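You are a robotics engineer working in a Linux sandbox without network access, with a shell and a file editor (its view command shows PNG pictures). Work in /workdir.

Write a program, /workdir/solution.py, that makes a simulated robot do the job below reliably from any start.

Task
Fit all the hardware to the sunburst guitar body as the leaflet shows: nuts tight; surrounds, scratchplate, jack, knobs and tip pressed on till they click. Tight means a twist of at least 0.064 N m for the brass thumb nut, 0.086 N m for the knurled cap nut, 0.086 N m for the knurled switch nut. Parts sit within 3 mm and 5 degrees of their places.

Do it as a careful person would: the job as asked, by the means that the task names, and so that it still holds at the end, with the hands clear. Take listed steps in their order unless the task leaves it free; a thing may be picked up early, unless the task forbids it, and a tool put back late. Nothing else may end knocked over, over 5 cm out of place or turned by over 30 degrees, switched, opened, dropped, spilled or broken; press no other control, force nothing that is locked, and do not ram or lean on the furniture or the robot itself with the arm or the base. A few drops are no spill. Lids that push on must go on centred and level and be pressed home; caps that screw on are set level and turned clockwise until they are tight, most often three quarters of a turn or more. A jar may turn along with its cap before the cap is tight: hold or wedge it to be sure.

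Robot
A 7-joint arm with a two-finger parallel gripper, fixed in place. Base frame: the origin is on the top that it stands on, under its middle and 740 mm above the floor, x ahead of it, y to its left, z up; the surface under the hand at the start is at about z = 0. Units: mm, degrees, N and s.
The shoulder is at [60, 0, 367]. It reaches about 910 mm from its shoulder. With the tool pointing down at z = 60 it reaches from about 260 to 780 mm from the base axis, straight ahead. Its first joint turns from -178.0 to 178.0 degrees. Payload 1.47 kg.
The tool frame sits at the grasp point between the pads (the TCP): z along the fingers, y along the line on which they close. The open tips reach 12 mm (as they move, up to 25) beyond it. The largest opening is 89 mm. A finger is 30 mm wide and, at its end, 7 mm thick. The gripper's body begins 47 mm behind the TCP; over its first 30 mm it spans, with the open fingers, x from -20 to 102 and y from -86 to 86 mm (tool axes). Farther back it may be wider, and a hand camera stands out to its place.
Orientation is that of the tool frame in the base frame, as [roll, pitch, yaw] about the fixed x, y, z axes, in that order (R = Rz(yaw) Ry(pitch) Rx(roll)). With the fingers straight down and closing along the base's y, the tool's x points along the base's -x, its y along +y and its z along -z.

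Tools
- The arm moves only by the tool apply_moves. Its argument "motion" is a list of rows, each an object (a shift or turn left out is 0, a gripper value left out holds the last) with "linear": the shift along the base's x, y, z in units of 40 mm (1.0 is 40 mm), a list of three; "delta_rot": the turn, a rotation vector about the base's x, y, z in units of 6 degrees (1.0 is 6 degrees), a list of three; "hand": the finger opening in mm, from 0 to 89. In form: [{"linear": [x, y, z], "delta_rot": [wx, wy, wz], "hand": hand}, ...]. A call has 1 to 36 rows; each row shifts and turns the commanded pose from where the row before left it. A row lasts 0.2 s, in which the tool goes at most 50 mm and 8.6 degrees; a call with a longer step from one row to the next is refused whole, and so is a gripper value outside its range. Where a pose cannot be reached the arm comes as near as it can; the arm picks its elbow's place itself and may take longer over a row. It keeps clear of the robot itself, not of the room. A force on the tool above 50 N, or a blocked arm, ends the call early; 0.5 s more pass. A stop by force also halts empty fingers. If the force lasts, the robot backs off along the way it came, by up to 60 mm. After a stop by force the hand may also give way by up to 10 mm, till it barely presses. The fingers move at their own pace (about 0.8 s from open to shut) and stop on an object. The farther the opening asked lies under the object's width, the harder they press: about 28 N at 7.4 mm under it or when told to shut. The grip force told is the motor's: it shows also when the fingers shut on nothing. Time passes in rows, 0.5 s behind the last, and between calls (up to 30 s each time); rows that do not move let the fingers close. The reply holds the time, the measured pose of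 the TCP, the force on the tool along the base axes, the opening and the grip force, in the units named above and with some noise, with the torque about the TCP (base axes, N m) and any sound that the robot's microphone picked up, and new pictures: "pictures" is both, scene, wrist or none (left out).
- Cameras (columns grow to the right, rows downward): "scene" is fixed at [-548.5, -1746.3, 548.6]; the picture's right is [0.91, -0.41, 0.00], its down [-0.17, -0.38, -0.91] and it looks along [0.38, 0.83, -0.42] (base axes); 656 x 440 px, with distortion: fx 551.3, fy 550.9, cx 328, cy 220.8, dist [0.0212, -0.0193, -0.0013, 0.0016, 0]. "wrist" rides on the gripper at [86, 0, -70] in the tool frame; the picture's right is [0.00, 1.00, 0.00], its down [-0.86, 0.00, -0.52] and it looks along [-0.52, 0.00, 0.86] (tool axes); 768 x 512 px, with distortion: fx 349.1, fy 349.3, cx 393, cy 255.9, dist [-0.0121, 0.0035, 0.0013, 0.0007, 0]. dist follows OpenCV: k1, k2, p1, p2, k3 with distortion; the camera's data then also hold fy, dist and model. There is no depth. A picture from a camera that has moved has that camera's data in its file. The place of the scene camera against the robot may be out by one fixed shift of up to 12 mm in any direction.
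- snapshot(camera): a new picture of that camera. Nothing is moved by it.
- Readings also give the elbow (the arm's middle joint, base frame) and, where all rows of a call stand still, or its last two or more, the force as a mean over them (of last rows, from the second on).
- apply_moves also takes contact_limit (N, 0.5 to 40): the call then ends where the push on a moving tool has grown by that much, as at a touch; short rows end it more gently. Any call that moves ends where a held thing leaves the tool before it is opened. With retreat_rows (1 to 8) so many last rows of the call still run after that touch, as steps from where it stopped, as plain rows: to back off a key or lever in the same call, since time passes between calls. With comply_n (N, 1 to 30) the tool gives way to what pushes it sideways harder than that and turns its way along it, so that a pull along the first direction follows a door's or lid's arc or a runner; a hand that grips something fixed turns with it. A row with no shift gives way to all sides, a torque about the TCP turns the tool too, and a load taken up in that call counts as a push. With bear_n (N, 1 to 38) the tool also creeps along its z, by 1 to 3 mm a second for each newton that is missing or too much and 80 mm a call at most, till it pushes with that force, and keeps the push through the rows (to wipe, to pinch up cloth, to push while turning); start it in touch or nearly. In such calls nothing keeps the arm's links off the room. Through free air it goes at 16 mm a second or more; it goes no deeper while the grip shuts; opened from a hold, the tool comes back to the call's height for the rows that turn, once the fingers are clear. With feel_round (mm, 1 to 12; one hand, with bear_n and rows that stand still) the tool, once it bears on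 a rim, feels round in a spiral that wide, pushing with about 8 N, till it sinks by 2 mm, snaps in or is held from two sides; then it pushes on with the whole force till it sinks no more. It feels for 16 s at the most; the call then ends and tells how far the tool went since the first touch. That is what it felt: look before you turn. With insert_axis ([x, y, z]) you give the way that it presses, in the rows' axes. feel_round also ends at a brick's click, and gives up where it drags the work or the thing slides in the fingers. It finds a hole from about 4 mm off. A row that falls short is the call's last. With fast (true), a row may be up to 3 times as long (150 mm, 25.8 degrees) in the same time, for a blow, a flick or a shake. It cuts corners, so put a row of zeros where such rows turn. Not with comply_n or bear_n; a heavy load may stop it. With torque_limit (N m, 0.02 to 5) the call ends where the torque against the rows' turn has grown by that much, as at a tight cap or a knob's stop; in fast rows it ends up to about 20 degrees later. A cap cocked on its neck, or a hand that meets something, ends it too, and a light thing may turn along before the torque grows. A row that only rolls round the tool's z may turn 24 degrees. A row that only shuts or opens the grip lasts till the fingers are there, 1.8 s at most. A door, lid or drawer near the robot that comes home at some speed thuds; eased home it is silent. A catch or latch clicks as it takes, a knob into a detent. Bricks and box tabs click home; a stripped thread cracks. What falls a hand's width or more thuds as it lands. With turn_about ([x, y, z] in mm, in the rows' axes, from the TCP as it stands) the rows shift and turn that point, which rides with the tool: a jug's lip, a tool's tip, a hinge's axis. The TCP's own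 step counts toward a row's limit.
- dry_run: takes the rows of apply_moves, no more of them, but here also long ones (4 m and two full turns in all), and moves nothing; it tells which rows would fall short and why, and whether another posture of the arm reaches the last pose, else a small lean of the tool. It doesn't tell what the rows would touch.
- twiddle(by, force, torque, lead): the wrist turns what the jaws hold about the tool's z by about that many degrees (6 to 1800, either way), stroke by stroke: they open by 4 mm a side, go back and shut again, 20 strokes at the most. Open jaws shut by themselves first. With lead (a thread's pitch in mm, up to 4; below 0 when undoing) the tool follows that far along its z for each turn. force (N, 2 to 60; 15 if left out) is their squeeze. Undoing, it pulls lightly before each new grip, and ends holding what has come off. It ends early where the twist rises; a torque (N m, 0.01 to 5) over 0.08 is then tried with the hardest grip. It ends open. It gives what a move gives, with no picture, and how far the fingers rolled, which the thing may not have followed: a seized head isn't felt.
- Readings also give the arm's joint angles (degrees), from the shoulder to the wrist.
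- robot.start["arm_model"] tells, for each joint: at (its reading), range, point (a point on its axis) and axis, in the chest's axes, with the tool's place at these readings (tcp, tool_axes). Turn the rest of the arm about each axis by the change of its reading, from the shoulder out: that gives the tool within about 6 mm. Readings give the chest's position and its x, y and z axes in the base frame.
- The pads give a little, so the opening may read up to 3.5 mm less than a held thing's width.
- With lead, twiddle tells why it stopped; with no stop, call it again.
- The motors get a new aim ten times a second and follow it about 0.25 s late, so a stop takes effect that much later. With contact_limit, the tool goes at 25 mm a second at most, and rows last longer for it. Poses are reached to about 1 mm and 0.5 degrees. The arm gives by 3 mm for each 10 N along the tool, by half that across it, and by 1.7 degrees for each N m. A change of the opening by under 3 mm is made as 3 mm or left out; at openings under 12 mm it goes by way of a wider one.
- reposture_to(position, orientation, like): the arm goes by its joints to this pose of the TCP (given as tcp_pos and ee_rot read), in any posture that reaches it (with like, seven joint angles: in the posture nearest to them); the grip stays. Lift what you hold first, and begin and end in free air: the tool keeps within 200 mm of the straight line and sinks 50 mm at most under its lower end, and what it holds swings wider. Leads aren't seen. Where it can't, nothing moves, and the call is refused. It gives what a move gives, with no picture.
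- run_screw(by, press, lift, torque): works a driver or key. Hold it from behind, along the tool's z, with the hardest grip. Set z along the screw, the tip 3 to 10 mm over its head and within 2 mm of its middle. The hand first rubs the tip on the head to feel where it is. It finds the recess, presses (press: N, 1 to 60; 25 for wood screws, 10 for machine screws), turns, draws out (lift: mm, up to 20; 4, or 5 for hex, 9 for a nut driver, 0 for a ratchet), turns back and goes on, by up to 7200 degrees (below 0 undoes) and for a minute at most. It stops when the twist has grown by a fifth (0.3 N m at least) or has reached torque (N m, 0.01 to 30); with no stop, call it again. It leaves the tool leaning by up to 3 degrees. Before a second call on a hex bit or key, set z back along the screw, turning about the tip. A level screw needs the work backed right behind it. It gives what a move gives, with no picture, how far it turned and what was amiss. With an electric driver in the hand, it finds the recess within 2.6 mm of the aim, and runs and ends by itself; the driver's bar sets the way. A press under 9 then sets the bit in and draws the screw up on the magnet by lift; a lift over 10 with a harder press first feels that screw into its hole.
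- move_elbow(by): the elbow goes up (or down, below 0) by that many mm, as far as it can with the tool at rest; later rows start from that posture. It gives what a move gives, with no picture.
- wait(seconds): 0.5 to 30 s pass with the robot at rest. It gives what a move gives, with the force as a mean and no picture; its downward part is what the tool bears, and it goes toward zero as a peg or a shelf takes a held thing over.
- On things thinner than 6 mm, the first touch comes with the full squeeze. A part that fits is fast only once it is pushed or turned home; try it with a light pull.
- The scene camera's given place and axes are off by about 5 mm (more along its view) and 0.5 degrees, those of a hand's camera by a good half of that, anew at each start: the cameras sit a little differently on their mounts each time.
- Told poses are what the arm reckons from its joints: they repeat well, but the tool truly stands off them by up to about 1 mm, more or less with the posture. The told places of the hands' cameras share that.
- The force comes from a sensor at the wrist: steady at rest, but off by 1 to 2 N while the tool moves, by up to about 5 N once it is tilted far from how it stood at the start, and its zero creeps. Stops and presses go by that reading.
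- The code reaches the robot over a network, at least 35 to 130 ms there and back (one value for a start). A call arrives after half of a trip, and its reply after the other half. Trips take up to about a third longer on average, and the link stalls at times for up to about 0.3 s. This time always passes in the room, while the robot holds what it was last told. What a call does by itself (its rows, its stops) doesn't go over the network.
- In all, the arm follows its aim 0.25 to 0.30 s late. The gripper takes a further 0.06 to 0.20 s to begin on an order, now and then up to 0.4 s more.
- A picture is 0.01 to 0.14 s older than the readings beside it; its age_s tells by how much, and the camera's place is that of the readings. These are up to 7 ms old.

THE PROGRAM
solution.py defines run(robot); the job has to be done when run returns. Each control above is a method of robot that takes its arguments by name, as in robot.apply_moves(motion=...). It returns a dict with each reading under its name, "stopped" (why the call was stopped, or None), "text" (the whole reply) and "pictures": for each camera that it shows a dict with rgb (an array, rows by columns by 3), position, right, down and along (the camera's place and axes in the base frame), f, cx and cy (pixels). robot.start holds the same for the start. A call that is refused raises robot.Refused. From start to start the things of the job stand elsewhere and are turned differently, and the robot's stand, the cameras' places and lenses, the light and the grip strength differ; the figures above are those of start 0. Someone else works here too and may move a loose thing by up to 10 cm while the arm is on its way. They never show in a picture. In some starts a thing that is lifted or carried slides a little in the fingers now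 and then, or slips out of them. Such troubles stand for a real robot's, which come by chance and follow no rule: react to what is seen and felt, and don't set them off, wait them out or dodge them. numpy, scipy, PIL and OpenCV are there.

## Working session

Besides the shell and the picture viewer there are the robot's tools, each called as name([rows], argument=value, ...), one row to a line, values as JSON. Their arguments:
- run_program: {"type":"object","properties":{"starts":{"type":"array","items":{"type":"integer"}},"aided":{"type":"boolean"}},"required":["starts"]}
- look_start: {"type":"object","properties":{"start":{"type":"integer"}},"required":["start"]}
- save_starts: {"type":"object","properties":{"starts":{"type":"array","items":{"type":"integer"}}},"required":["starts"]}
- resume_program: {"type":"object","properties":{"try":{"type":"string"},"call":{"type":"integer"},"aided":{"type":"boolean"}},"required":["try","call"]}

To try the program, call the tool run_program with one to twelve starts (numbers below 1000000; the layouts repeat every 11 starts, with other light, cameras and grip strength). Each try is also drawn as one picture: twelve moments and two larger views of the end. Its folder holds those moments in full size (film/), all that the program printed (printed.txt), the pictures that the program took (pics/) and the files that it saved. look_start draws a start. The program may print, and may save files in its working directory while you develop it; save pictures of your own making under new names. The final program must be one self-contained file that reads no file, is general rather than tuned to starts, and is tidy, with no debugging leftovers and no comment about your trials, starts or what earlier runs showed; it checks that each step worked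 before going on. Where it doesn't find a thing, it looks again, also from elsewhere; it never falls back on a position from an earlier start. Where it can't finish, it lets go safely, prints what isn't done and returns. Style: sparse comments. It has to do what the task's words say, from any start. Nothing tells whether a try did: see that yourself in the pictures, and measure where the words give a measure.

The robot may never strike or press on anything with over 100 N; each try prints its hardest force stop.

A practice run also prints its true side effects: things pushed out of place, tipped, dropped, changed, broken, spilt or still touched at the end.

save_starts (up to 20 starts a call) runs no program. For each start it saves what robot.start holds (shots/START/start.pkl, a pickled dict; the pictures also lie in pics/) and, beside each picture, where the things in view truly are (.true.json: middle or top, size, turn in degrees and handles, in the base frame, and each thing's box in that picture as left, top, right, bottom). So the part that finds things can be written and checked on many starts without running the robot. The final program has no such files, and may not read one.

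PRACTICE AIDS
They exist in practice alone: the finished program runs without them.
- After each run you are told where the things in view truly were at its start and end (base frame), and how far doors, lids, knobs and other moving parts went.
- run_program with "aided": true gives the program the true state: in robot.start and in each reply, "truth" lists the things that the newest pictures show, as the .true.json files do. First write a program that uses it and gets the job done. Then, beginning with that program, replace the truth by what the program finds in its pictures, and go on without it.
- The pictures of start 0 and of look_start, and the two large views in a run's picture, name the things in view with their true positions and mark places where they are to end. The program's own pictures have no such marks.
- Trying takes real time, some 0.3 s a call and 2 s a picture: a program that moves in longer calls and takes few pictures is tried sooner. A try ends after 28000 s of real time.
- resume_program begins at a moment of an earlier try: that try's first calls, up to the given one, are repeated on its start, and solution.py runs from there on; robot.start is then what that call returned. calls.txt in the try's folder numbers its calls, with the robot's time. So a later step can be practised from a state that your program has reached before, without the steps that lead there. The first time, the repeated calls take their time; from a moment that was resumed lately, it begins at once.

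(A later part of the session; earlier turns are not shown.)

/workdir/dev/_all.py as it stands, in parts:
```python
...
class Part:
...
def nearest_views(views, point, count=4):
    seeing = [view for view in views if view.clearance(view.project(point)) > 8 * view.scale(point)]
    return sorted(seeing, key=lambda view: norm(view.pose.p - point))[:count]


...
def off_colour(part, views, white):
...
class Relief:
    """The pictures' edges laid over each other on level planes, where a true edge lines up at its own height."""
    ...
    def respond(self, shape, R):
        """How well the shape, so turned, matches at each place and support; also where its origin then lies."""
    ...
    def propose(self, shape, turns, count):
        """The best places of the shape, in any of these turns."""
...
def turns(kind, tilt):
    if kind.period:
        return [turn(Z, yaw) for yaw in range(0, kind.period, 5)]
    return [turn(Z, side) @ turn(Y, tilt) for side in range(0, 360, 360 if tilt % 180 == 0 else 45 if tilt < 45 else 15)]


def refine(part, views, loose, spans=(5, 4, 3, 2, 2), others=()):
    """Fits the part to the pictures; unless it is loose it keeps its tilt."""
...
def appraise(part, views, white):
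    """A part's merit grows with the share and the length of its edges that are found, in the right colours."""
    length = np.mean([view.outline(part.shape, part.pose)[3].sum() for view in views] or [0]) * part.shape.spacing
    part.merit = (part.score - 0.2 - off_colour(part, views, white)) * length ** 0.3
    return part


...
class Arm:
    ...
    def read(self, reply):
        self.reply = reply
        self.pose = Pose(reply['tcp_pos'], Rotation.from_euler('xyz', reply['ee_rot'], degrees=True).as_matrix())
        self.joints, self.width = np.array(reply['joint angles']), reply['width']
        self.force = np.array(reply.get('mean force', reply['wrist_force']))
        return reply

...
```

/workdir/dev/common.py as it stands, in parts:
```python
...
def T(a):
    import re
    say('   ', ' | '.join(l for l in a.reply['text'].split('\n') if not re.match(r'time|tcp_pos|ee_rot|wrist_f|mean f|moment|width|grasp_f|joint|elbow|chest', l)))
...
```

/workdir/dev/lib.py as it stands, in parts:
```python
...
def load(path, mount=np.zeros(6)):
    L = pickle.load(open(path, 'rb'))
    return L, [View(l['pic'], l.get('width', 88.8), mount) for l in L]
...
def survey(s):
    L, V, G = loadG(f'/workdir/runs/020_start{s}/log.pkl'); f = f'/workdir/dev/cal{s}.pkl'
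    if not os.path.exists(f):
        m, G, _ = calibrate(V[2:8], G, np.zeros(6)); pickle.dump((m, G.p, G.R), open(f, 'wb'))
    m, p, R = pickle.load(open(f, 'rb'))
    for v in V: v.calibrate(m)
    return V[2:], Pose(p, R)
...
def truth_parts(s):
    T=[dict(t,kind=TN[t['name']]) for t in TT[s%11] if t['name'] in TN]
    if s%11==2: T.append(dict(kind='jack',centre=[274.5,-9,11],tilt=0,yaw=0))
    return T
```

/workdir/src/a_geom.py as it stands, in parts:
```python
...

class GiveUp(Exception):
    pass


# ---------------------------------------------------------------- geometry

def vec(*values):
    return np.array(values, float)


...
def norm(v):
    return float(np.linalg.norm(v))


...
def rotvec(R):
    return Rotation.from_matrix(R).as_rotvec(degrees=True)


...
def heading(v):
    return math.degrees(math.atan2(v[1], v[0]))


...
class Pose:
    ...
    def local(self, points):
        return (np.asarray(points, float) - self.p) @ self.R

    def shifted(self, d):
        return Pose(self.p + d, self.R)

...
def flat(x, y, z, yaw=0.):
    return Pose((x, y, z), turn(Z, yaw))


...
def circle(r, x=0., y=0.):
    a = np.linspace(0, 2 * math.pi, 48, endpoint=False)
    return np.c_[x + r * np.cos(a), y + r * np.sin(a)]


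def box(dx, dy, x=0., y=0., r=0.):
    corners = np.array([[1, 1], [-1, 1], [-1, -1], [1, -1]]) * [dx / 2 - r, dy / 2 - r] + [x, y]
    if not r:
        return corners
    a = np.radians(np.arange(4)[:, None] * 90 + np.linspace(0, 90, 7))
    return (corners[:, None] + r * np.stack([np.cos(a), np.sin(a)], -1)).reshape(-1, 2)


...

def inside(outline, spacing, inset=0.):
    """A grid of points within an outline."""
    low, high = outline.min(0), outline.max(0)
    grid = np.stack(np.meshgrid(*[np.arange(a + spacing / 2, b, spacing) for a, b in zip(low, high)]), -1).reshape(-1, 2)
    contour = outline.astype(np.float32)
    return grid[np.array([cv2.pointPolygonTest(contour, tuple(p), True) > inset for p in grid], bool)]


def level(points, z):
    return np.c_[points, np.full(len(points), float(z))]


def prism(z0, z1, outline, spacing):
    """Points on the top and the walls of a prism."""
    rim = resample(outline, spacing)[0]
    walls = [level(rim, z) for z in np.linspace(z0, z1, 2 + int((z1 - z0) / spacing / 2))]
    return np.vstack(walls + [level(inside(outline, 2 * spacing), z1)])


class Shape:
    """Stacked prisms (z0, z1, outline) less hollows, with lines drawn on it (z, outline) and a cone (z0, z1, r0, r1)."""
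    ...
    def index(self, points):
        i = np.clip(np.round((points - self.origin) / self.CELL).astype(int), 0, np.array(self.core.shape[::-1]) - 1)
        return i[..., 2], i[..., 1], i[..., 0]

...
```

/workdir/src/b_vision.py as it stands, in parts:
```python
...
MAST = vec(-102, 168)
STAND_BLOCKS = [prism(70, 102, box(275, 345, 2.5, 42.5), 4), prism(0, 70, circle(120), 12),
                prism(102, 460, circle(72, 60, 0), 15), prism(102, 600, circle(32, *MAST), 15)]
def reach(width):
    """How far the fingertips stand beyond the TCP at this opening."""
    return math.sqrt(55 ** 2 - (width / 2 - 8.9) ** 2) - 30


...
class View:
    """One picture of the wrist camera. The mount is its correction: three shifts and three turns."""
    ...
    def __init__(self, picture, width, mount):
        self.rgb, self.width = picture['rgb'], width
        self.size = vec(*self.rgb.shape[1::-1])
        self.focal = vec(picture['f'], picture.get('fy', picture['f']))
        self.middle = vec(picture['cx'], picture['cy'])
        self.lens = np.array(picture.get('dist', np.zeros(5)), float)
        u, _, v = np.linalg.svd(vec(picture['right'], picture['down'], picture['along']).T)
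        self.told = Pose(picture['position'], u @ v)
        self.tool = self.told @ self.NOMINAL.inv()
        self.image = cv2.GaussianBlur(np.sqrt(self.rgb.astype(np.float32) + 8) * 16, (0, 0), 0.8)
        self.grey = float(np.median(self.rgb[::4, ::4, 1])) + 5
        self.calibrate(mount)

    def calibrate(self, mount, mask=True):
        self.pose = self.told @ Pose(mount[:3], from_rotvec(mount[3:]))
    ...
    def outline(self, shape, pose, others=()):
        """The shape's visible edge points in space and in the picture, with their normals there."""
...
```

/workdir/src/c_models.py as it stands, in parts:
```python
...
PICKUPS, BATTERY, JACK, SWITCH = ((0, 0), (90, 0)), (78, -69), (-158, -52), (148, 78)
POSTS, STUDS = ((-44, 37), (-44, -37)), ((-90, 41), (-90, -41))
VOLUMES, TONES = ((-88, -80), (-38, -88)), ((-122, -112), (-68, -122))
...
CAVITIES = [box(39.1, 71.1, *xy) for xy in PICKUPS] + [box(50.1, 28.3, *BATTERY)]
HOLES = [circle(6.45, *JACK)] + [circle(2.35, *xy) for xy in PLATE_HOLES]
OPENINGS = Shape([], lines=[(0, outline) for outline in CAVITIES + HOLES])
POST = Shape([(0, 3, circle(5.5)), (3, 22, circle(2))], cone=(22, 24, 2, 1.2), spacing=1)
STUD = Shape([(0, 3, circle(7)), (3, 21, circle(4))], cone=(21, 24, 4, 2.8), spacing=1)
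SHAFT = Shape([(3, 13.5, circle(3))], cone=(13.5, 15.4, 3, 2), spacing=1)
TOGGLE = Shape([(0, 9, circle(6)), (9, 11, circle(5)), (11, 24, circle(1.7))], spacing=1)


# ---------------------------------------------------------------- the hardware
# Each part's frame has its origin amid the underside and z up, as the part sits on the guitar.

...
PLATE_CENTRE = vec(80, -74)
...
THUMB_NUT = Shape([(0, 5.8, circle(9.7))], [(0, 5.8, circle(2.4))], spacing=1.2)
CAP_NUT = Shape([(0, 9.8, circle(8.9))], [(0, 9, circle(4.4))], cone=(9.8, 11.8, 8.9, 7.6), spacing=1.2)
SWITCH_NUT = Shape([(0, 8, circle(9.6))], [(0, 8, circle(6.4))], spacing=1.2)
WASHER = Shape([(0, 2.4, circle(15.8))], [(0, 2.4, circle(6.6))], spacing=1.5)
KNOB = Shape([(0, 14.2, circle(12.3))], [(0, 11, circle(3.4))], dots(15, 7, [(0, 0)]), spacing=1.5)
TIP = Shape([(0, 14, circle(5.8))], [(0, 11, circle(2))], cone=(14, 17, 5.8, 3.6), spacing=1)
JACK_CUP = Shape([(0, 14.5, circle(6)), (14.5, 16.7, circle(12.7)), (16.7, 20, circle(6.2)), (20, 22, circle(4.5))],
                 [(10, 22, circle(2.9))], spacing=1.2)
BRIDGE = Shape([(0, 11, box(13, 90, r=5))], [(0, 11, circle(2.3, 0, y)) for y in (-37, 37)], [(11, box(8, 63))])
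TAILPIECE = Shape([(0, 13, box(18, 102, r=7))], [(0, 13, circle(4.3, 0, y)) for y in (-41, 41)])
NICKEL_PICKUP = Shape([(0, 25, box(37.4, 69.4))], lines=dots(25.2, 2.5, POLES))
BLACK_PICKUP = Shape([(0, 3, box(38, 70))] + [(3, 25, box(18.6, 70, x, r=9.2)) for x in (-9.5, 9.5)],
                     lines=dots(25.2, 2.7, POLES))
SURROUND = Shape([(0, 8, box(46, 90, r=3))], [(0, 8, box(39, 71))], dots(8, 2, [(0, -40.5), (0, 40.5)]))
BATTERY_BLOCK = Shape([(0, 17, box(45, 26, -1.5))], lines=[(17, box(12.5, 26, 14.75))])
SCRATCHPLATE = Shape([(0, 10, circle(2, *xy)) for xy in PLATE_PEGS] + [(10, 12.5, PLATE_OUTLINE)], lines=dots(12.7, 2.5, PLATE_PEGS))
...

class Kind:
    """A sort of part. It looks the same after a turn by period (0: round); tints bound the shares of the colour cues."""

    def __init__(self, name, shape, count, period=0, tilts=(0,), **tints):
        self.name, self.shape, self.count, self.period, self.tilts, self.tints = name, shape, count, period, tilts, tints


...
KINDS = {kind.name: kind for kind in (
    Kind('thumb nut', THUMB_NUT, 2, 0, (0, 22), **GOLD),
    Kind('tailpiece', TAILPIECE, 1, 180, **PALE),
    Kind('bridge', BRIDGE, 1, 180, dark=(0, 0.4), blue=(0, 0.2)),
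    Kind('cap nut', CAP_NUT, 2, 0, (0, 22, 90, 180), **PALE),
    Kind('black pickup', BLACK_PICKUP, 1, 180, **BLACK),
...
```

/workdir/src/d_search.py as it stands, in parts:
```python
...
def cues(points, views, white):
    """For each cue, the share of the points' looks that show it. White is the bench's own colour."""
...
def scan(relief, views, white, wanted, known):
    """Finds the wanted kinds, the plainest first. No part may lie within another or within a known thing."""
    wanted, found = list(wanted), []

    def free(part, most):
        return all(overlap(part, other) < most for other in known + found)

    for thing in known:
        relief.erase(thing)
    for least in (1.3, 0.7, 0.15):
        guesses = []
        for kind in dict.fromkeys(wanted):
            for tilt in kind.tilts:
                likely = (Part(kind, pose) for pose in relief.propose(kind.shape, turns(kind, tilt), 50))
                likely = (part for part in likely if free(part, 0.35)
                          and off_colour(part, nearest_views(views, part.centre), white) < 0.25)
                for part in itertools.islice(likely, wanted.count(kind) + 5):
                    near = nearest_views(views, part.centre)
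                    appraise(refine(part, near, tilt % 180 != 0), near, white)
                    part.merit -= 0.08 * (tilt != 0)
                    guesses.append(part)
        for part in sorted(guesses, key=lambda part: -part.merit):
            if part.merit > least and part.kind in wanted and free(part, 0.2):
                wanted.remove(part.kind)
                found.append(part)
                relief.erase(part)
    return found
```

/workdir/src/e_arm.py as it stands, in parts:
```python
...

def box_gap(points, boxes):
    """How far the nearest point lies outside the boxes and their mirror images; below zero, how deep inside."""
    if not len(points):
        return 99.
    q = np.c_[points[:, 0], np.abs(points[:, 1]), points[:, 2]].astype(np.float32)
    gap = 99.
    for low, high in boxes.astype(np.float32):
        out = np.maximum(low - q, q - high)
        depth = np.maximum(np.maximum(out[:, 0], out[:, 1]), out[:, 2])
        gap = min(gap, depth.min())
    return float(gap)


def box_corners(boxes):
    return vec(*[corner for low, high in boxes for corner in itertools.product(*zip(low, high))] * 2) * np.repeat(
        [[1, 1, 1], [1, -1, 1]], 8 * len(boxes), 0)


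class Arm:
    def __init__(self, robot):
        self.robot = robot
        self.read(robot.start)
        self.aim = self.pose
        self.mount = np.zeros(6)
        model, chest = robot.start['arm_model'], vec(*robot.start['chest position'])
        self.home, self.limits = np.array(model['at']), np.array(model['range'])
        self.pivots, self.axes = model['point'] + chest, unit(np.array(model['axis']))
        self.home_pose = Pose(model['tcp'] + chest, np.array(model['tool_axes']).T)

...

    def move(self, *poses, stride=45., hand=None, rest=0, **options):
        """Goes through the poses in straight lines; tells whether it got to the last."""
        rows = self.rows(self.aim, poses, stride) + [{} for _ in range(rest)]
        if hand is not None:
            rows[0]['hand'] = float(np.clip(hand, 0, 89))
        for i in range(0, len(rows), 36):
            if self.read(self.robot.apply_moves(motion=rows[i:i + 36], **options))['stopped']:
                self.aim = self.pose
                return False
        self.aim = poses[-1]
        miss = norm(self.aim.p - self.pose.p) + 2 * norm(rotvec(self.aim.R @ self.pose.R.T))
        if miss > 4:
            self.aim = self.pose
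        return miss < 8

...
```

View /workdir/pics/t.jpg

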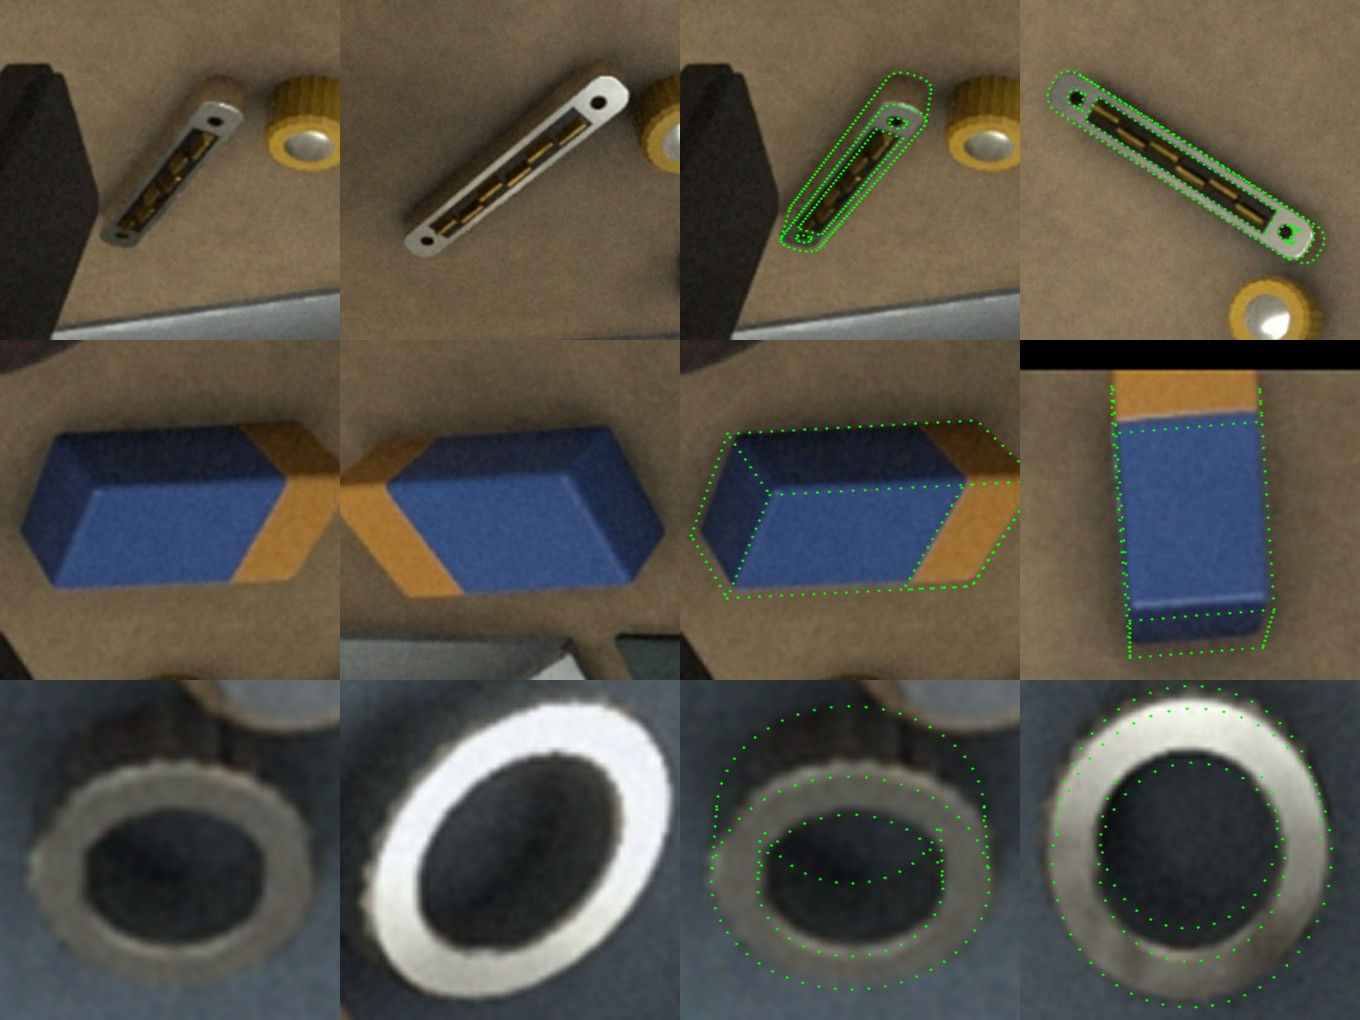

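```bash
cd /workdir; sed -i 's/^SWITCH_NUT = .*/SWITCH_NUT = Shape([(0, 7.6, circle(9.6))], [(0, 7.6, circle(6.4))], spacing=1.2)/; s/^BRIDGE = .*/BRIDGE = Shape([(0, 10.5, box(12.6, 89.6, r=5))], [(0, 10.5, circle(2.1, 0, y)) for y in (-37, 37)], [(10.5, box(8, 63))])/; s/^BLACK_PICKUP = .*/BLACK_PICKUP = Shape([(0, 1.5, box(38, 70))] + [(1.5, 25.3, box(18.6, 70, x, r=9.2)) for x in (-9.5, 9.5)],/; s/lines=dots(25.2, 2.7, POLES))/lines=dots(25.8, 2.6, POLES))/; s/^NICKEL_PICKUP = .*/NICKEL_PICKUP = Shape([(0, 24.6, box(37.2, 69.2))], lines=dots(25.4, 2.6, POLES))/' src/c_models.py
cat > /tmp/c.py <<'E'
exec(open('/workdir/dev/lib.py').read())
ims=[]
for s,name in ((9,'surround'),(4,'surround'),(3,'tip'),(8,'cap nut'),(6,'black knob'),(6,'cap nut')):
    V,G=survey(s); V=V[6:]; fr=flat(*G.p[:2],0,G.yaw); F,tp,tR,white=pickle.load(open(f'dev/found{s}.pkl','rb')); k=KINDS[name]
    for t in truth_parts(s):
        if t['kind']!=name: continue
        c=vec(*t['centre'])
        if any(n==name and norm(Part(k,Pose(p,R)).centre-c)<4 and abs(Pose(p,R).tilt-t['tilt'])<10 for n,p,R,m in F): continue
        u,v,_=fr.local(c); R=Relief(V,fr,vec(u-15,u+15),vec(v-15,v+15)); print(s,name,u,v,t['tilt'],t['yaw'])
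        for tilt in k.tilts:
          for pose in R.propose(k.shape,turns(k,tilt),3):
            p=Part(k,pose); near=nearest_views(V,p.centre); tot,full,_=R.respond(k.shape,fr.R.T@pose.R); d0=p.centre-c; oc=off_colour(p,near,white); appraise(refine(p,near,tilt%180!=0),near,white)
            print('  ',tilt,d0,round(tot.max()/full,2),'col',round(oc,2),'->',p.centre-c,round(p.score,2),round(p.merit,2),round(p.pose.tilt))
    for n,p,R,m in F:
        q=Part(k,Pose(p,R))
        if n==name and all(norm(q.centre-vec(*t['centre']))>12 for t in truth_parts(s) if t['kind']==name): print('false at',fr.local(q.centre))
E
python3 /tmp/c.py
```

```text
9 surround -283.2391388290964 -108.11430777174373 0 52.0
   0 [-1.06 -1.06 -0.  ] 0.75 col 0.0 -> [-1.09 -0.08  0.69] 0.66 3.26 0
   0 [ 6.35 -6.38  2.5 ] 0.75 col 0.0 -> [ 6.55 -6.01  0.72] 0.46 1.84 0
   0 [-5.28  7.44  2.5 ] 0.75 col 0.0 -> [-6.58  8.52  0.83] 0.4 1.44 0
4 surround -371.9131360439974 -186.10205493374028 0 -18.0
   0 [-1.06 -1.06  2.5 ] 0.73 col 0.0 -> [-0.82 -0.03  0.83] 0.64 3.2 0
   0 [1.07 7.42 2.5 ] 0.73 col 0.0 -> [2.08 9.16 0.79] 0.47 1.99 0
   0 [-3.2  -9.54  2.5 ] 0.73 col 0.0 -> [-3.77 -9.35  0.78] 0.45 1.83 0
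3 tip 312.5733382468088 185.8425530633715 90 65.0
   0 [ 1.06 -1.06  2.5 ] 0.27 col 0 -> [-0.33 -1.67 -2.36] 0.24 0.15 0
   90 [ 0.    0.   -0.23] 0.56 col 0 -> [ 0.71  0.42 -0.12] 0.53 1.26 89
   90 [4.25 2.12 4.77] 0.35 col 0 -> [3.9  1.88 3.89] 0.29 0.34 83
   90 [13.78 -5.32 -0.23] 0.35 col 0.67 -> [13.96 -4.94  0.61] 0.17 -2.68 80
   180 [1.07 5.3  7.5 ] 0.3 col 0 -> [1.16 4.11 8.76] 0.17 -0.13 180
false at [ -17.66 -144.73    6.53]
8 cap nut 407.49245819588435 -75.17506926550423 28 -50.0
   0 [  8.55  -8.42 -10.6 ] 0.36 col 0.0 -> [ 8.08 -8.47 -9.79] 0.26 0.25 0
   0 [-2.14  2.11 -0.6 ] 0.36 col 0.0 -> [-1.68  2.01  0.11] 0.26 0.27 0
   0 [  2.25 -16.95   4.4 ] 0.36 col 0.0 -> [  1.44 -14.62   3.25] 0.17 -0.14 0
   22 [-2.12 -0.02 -0.2 ] 0.4 col 0.0 -> [-0.97 -0.02  0.54] 0.36 0.67 29
   22 [  9.62  -9.47 -10.2 ] 0.37 col 0.0 -> [ 8.92 -7.75 -8.11] 0.3 0.43 19
   22 [13.81 -3.08  9.8 ] 0.32 col 0.0 -> [12.99 -2.59 10.48] 0.18 -0.1 22
   90 [  8.57 -10.54  -7.62] 0.34 col 0.0 -> [ 7.77 -9.95 -8.8 ] 0.19 -0.02 87
   90 [-5.31  1.02 -5.12] 0.29 col 0.0 -> [-4.01  1.56 -3.37] 0.23 0.14 89
   90 [-0.03  4.24 -2.62] 0.29 col 0.0 -> [-0.2   4.02 -1.16] 0.27 0.29 91
   180 [  8.57 -10.54  -5.6 ] 0.3 col 0.0 -> [  8.37 -11.02  -2.49] 0.23 0.14 180
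   180 [-3.19  1.04 -0.6 ] 0.3 col 0.0 -> [-2.08  1.84 -0.74] 0.21 0.06 180
   180 [  4.23   2.15 -10.6 ] 0.3 col 0.0 -> [  2.79   2.91 -11.42] 0.17 -0.14 180
false at [279.07 148.42  23.3 ]
6 black knob 226.53114420375968 -106.20550202014905 74 -152.0
   0 [3.18 1.07 3.5 ] 0.32 col 0 -> [3.58 0.09 3.19] 0.24 0.19 0
   0 [  0.05 -21.21  -4.  ] 0.32 col 0.18 -> [ -0.95 -19.96  -6.67] 0.19 -0.87 0
   0 [-4.22 -8.49  1.  ] 0.32 col 0 -> [-3.67 -8.99  2.76] 0.19 -0.03 0
   22 [ 5.31 -1.05  5.05] 0.37 col 0 -> [ 4.4  -0.44  4.02] 0.3 0.45 23
   22 [1.06 1.06 0.05] 0.33 col 0 -> [0.86 0.02 0.82] 0.31 0.53 29
   22 [8.48 2.14 0.05] 0.33 col 0 -> [ 7.93  1.41 -0.66] 0.24 0.19 28
   90 [ 4.25 -4.23  3.28] 0.4 col 0 -> [ 3.05 -3.08  0.98] 0.32 0.54 94
   90 [ 8.49 -2.1   0.78] 0.4 col 0 -> [ 8.67 -1.08  1.8 ] 0.24 0.18 90
   90 [ 0.   -2.12 -1.72] 0.39 col 0 -> [ 0.41 -1.66 -2.46] 0.32 0.54 88
   180 [4.24 2.13 3.5 ] 0.34 col 0 -> [5.49 1.14 4.  ] 0.24 0.17 180
   180 [11.65  7.45 -1.5 ] 0.34 col 0 -> [12.29  6.27  1.61] 0.19 -0.06 180
   180 [  1.11 -20.15  -6.5 ] 0.34 col 0.18 -> [ -0.58 -19.79  -7.65] 0.19 -0.92 180
6 cap nut 362.33358534445927 -89.54125945629919 26 -61.0
   0 [ 0.  -0.  -0.6] 0.38 col 0.0 -> [ 0.4   0.46 -1.17] 0.31 0.49 0
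   0 [13.78  5.33 -8.1 ] 0.38 col 0.0 -> [13.71  5.69 -8.7 ] 0.23 0.11 0
   0 [  3.16  11.67 -13.1 ] 0.38 col 0.0 -> [  3.03  11.95 -15.62] 0.17 -0.12 0
   22 [-2.12 -0.   -2.7 ] 0.43 col 0.0 -> [ 0.17  0.99 -0.36] 0.32 0.53 15
   22 [ 2.12  0.   -0.2 ] 0.4 col 0.0 -> [1.47 0.48 0.94] 0.53 1.37 27
   22 [ 13.78   5.33 -10.2 ] 0.43 col 0.0 -> [15.31  5.05 -9.16] 0.23 0.15 16
   90 [ 1.05  3.18 -0.12] 0.39 col 0.0 -> [ 1.46  1.82 -0.3 ] 0.23 0.13 86
   90 [14.84  4.28 -7.62] 0.33 col 0.0 -> [15.71  5.8  -9.04] 0.25 0.21 86
   90 [ 1.06 -1.06 -0.12] 0.31 col 0.0 -> [0.85 0.89 0.29] 0.23 0.14 94
   180 [ 0.   -2.12 -0.6 ] 0.29 col 0.0 -> [-0.78 -1.68  0.31] 0.25 0.2 180
   180 [14.84  4.28 -8.1 ] 0.29 col 0.0 -> [16.89  2.49 -6.88] 0.21 0.05 180
```

```bash
cd /workdir
python3 - <<'E'
import re
s=open('/workdir/src/a_geom.py').read()
s=s.replace('''class GiveUp(Exception):
    pass
''','''class GiveUp(Exception):
    """The job can't be finished."""


class Setback(Exception):
    """One attempt at a step has failed."""
''')
s=s.replace('''    contour = outline.astype(np.float32)
    return grid[np.array([cv2.pointPolygonTest(contour, tuple(p), True) > inset for p in grid], bool)]
''','''    return grid[within(grid, outline)]
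''').replace("def inside(outline, spacing, inset=0.):","def inside(outline, spacing):")
s=s.replace('''def inside(''','''def within(points, outline):
    contour = outline.astype(np.float32)
    return np.array([cv2.pointPolygonTest(contour, (p[0], p[1]), False) > 0 for p in points], bool)


def inside(''')
s=s.replace("level(inside(outline, 2 * spacing), z1)","level(inside(outline, spacing), z1)")
s+='''

class Group:
    """Shapes with their poses, to be fitted as one."""

    def __init__(self, members):
        self.members = members

    def edges(self, eye):
        found = [(pose, *shape.edges(pose.local(eye))) for shape, pose in self.members]
        return np.vstack([pose(points) for pose, points, _ in found]), np.vstack([ways @ pose.R.T for pose, _, ways in found])
'''
open('/workdir/src/a_geom.py','w').write(s)

s=open('/workdir/src/b_vision.py').read()
s=s.replace("prism(70, 102, box(275, 345, 2.5, 42.5), 4), prism(0, 70, circle(120), 12)","prism(70, 102, box(275, 345, 2.5, 42.5), 5), prism(0, 70, circle(120), 8)")
s=s.replace("        self.calibrate(mount)\n\n","        self.calibrate(mount)\n\n")
open('/workdir/src/b_vision.py','w').write(s)

s=open('/workdir/src/c_models.py').read()
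i=s.index('class Kind:')
s=s[:i]+'''class Band:
    """Where the pads can hold a part: an upright line from z0 to z1, amid faces that lie across the heading."""

    def __init__(self, width, z0, z1, across=None, at=(0, 0), slide=0):
        self.width, self.line = width, level(np.tile(at, (20, 1)), 0) + Z * np.linspace(z0, z1, 20)[:, None]
        self.sides = range(0, 360, 15) if across is None else (across - 90, across + 90)
        self.slides = sorted({0, slide, -slide, slide / 2, -slide / 2}, key=abs)


class Kind:
    """A sort of part. It looks the same after a turn by period (0: round), and may lie at these tilts.

    In a plain grip the fingertips reach down to a height between the two given as tips.
    The tints bound the shares of the colour cues.
    """

    def __init__(self, name, shape, count, bands, tips, tints, period=0, tilts=(0,)):
        self.name, self.shape, self.count, self.bands, self.tips = name, shape, count, bands, tips
        self.tints, self.period, self.tilts = tints, period, tilts


PALE = dict(warm=(0, 0.2), dark=(0, 0.3), blue=(0, 0.2))
BLACK = dict(warm=(0, 0.15), dark=(0.35, 1))
GOLD = dict(warm=(0.35, 1), red=(0, 0.3))
KINDS = {kind.name: kind for kind in (
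    Kind('thumb nut', THUMB_NUT, 2, [Band(19.5, 0.3, 5.5)], (0, 3), GOLD, tilts=(0, 22)),
    Kind('tailpiece', TAILPIECE, 1, [Band(18, 1, 12, 0, slide=24)], (2, 8), PALE, 180),
    Kind('bridge', BRIDGE, 1, [Band(13, 1, 10, 0, slide=24)], (1.5, 6), dict(dark=(0, 0.4), blue=(0, 0.2)), 180),
    Kind('cap nut', CAP_NUT, 2, [Band(17.8, 0.5, 9.5)], (2, 6), PALE, tilts=(0, 22, 90, 180)),
    Kind('black pickup', BLACK_PICKUP, 1, [Band(38, 2, 25, 0, slide=12)], (17.5, 20), BLACK, 180),
    Kind('nickel pickup', NICKEL_PICKUP, 1, [Band(38, 2, 24, 0, slide=12)], (17.5, 20), PALE, 180),
    Kind('surround', SURROUND, 2, [Band(46, 0.5, 7.5, 0, slide=20)], (1.5, 4), PALE, 180),
    Kind('jack', JACK_CUP, 1, [Band(25.4, 14.5, 16.7)], (10.5, 12.5), PALE, tilts=(0, 22, 70)),
    Kind('battery', BATTERY_BLOCK, 1, [Band(26, 1, 16, 90, slide=8)], (11, 13), dict(blue=(0.2, 1)), 360),
    Kind('scratchplate', SCRATCHPLATE, 1, [Band(49.8, 10, 12.5, 90, (46.5, 0.1), 4)], (7, 9), PALE, 360),
    Kind('washer', WASHER, 1, [Band(31.6, 0.2, 2.4)], (-1.5, 1), BLACK, tilts=(0, 22)),
    Kind('switch nut', SWITCH_NUT, 1, [Band(19.3, 0.3, 7.4)], (1, 4.5), PALE, tilts=(0, 22)),
    Kind('gold knob', KNOB, 2, [Band(24.6, 0.5, 14)], (4, 9), GOLD, tilts=(0, 22, 90, 180)),
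    Kind('black knob', KNOB, 2, [Band(24.6, 0.5, 14)], (4, 9), BLACK, tilts=(0, 22, 90, 180)),
    Kind('tip', TIP, 1, [Band(11.6, 0.5, 14)], (5, 9), dict(warm=(0.4, 1), red=(0.4, 1)), tilts=(0, 90, 180)))}


class Seat:
    """A part's place on the guitar. It meets its seat at the height entry, and is carried down to the height drop."""

    def __init__(self, name, xy, z, entry, drop=0., thread=None, click=False):
        self.kind, self.place, self.entry, self.drop = KINDS[name], flat(*xy, z), entry, drop
        self.thread, self.click = thread, click


SEATS = ([Seat('thumb nut', xy, 3, 21, 4, thread=(0.7, 0.1)) for xy in POSTS]
         + [Seat('tailpiece', (-90, 0), 3, 21), Seat('bridge', (-44, 0), 9, 15)]
         + [Seat('cap nut', xy, 16, 8, 4, thread=(1, 0.125)) for xy in STUDS]
         + [Seat('black pickup', PICKUPS[0], -16, 16), Seat('nickel pickup', PICKUPS[1], -16, 16)]
         + [Seat('surround', xy, 0, 10, 2, click=True) for xy in PICKUPS]
         + [Seat('jack', JACK, -14.5, 14.5, 6, click=True), Seat('battery', BATTERY, -17, 17, 7.5),
            Seat('scratchplate', PLATE_CENTRE, -10, 10, 4.5, click=True),
            Seat('washer', SWITCH, 0, 24, 3), Seat('switch nut', SWITCH, 2.4, 21.6, 4, thread=(1, 0.125))]
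         + [Seat('gold knob', xy, 4, 11.5, 4, click=True) for xy in VOLUMES]
         + [Seat('black knob', xy, 4, 11.5, 4, click=True) for xy in TONES]
         + [Seat('tip', SWITCH, 13, 11, 4, click=True)])
'''
s=s.replace("OPENINGS = Shape([], lines=[(0, outline) for outline in CAVITIES + HOLES])\n","OPENINGS = Shape([], lines=[(0, outline) for outline in CAVITIES + HOLES])\n")
s=s.replace('''(11, 24, circle(1.7))], spacing=1)
''','''(11, 24, circle(1.7))], spacing=1)
FIXTURES = [(shape, flat(*xy, 0)) for shape, places in ((POST, POSTS), (STUD, STUDS), (SHAFT, VOLUMES + TONES), (TOGGLE, [SWITCH]))
            for xy in places]
FIXTURES += [(Shape([], lines=[(0, outline - outline.mean(0))]), flat(*outline.mean(0), 0)) for outline in CAVITIES + HOLES]
''')
open('/workdir/src/c_models.py','w').write(s)

s=open('/workdir/src/e_arm.py').read()
i=s.index('def box_gap'); j=s.index('def box_corners')
s=s[:i]+'''def box_gap(points, boxes):
    """How far the nearest point lies outside the boxes and their mirror images; below zero, how deep inside."""
    if not len(points):
        return 99.
    q = np.array([points[:, 0], np.abs(points[:, 1]), points[:, 2]], np.float32)
    boxes = boxes.astype(np.float32)[..., None]
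    out = np.maximum(boxes[:, 0] - q, q - boxes[:, 1])
    deepest = out.max(1).min()
    return float(deepest if deepest < 0 else np.sqrt((np.maximum(out, 0) ** 2).sum(1).min()))


'''+s[j:]
s=s.replace("        self.aim = self.pose\n        self.mount","        self.mount")
i=s.index('    def move(')
s=s[:i]+'''    def move(self, *poses, stride=45., **options):
        """Goes through the poses in straight lines; tells whether it got to the last."""
        rows = self.rows(self.pose, poses, stride)
        for i in range(0, len(rows), 36):
            if self.read(self.robot.apply_moves(motion=rows[i:i + 36], **options))['stopped']:
                return False
        return norm(poses[-1].p - self.pose.p) + 2 * norm(rotvec(poses[-1].R @ self.pose.R.T)) < 8

    def rise(self, height):
        return self.move(self.pose.shifted(Z * height), stride=20)

    def reaches(self, start, poses):
        return 'every row is in reach' in self.robot.dry_run(motion=self.rows(start, poses))['text']

    def hand(self, opening):
        self.read(self.robot.apply_moves(motion=[{'hand': float(np.clip(opening, 0, 89))}]))

    def heard(self, *sounds):
        return any(sound in str(self.reply.get('heard', '')) for sound in sounds)

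    def jump(self, joints, pose):
        """Goes by the joints to a pose that these angles reach."""
        try:
            reply = self.robot.reposture_to(position=pose.p.tolist(), like=joints.tolist(),
                                            orientation=Rotation.from_matrix(pose.R).as_euler('xyz', degrees=True).tolist())
        except self.robot.Refused:
            return False
        return not self.read(reply)['stopped']

    def look(self):
        """A picture with the arm at rest."""
        picture = self.read(self.robot.apply_moves(motion=[{}], pictures='wrist'))['pictures']['wrist']
        return View(picture, self.width, self.mount)
'''
open('/workdir/src/e_arm.py','w').write(s)
s=open('/workdir/src/d_search.py').read()
s=s.replace("wanted.count(kind) + 5","4 * wanted.count(kind) + 4")
open('/workdir/src/d_search.py','w').write(s)
E
cat dev/hooks.py; grep -h -i "heard\|snap" runs/015_start2/out.txt runs/015_start2/printed.txt | head -5; head -c 1500 runs/015_start2/calls.txt; python3 -c "
import pickle;s=pickle.load(open('shots/0/start.pkl','rb'));print(s.keys());print(s['arm_model']['range'])"
```

```text
# ---- development hooks
import pickle, time, traceback, sys
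np.set_printoptions(suppress=True, precision=2, linewidth=170)
LOG = []; TAG = ['']
_look = Arm.look
def look(self):
    v = _look(self)
    pic = self.reply['pictures']['wrist']
    LOG.append(dict(tag=TAG[0], pic=pic, width=self.width, q=self.joints, p=self.pose.p, R=self.pose.R, truth=self.reply.get('truth'), mount=self.mount.copy(), time=self.reply['time']))
    v.index = len(LOG) - 1
    return v
Arm.look = look
_out = open('out.txt', 'w')
def say(*a):
    print(*a, file=_out, flush=True)
def save(): pickle.dump(LOG, open('log.pkl', 'wb'))
def guarded(f):
    def run(robot):
        t = time.time()
        if 'arm_model' not in robot.start:
            robot.start['arm_model'] = pickle.load(open('/workdir/shots/0/start.pkl', 'rb'))['arm_model']
        try: f(robot)
        except Exception: say(traceback.format_exc()); print('CRASH', traceback.format_exc()[-300:])
        say('real time', round(time.time() - t)); save()
    return run
      heard: snap
1 1.4 s apply_moves
2 5.0 s reposture_to
3 5.8 s apply_moves
4 7.6 s reposture_to
5 8.4 s apply_moves
6 11.8 s reposture_to
7 12.6 s apply_moves
8 14.0 s reposture_to
9 14.8 s apply_moves
10 16.8 s reposture_to
11 17.6 s apply_moves
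12 19.1 s reposture_to
13 19.9 s apply_moves
14 21.9 s reposture_to
15 22.7 s apply_moves
16 24.0 s reposture_to
17 24.8 s apply_moves
18 26.0 s apply_moves
19 26.8 s apply_moves
20 30.2 s reposture_to
21 31.2 s apply_moves
22 32.0 s apply_moves
23 33.4 s apply_moves
24 34.2 s apply_moves
25 35.8 s apply_moves
26 37.0 s apply_moves
27 38.0 s apply_moves
28 38.8 s apply_moves
29 39.8 s apply_moves
30 42.5 s reposture_to
31 43.4 s apply_moves
32 44.2 s apply_moves
33 45.4 s apply_moves
34 46.9 s apply_moves
35 47.6 s apply_moves
36 49.0 s apply_moves
37 49.8 s apply_moves
38 56.1 s apply_moves
39 56.9 s apply_moves
40 84.2 s twiddle
41 85.0 s apply_moves
42 133.6 s twiddle
43 134.4 s apply_moves
44 162.0 s twiddle
45 162.8 s apply_moves
46 190.5 s twiddle
47 191.3 s apply_moves
48 225.7 s twiddle
49 226.5 s apply_moves
50 238.1 s twiddle
51 238.8 s apply_moves
52 250.1 s twiddle
53 250.8 s apply_moves
54 251.9 s apply_moves
55 253.2 s apply_moves
56 254.0 s apply_moves
57 256.6 s reposture_to
58 257.6 s apply_moves
59 258.4 s apply_moves
60 259.8 s apply_moves
61 260.6 s apply_moves
62 261.6 s apply_moves
63 262.9 s apply_moves
64 263.9 s apply_moves
65 264.7 s apply_moves
66 265.5 s apply_moves
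67 269.1 s reposture_to
68 270.6 s apply_moves
69 271.dict_keys(['stopped', 'text', 'time', 'tcp_pos', 'ee_rot', 'wrist_force', 'moment', 'width', 'grasp_force', 'joint angles', 'elbow', 'chest position', 'chest axes', 'pictures', 'arm_model'])
[[-175.0, 175.0], [-116.0, 118.0], [-175.0, 175.0], [-3.0, 181.0], [-175.0, 175.0], [-95.0, 178.0], [-175.0, 175.0]]
```

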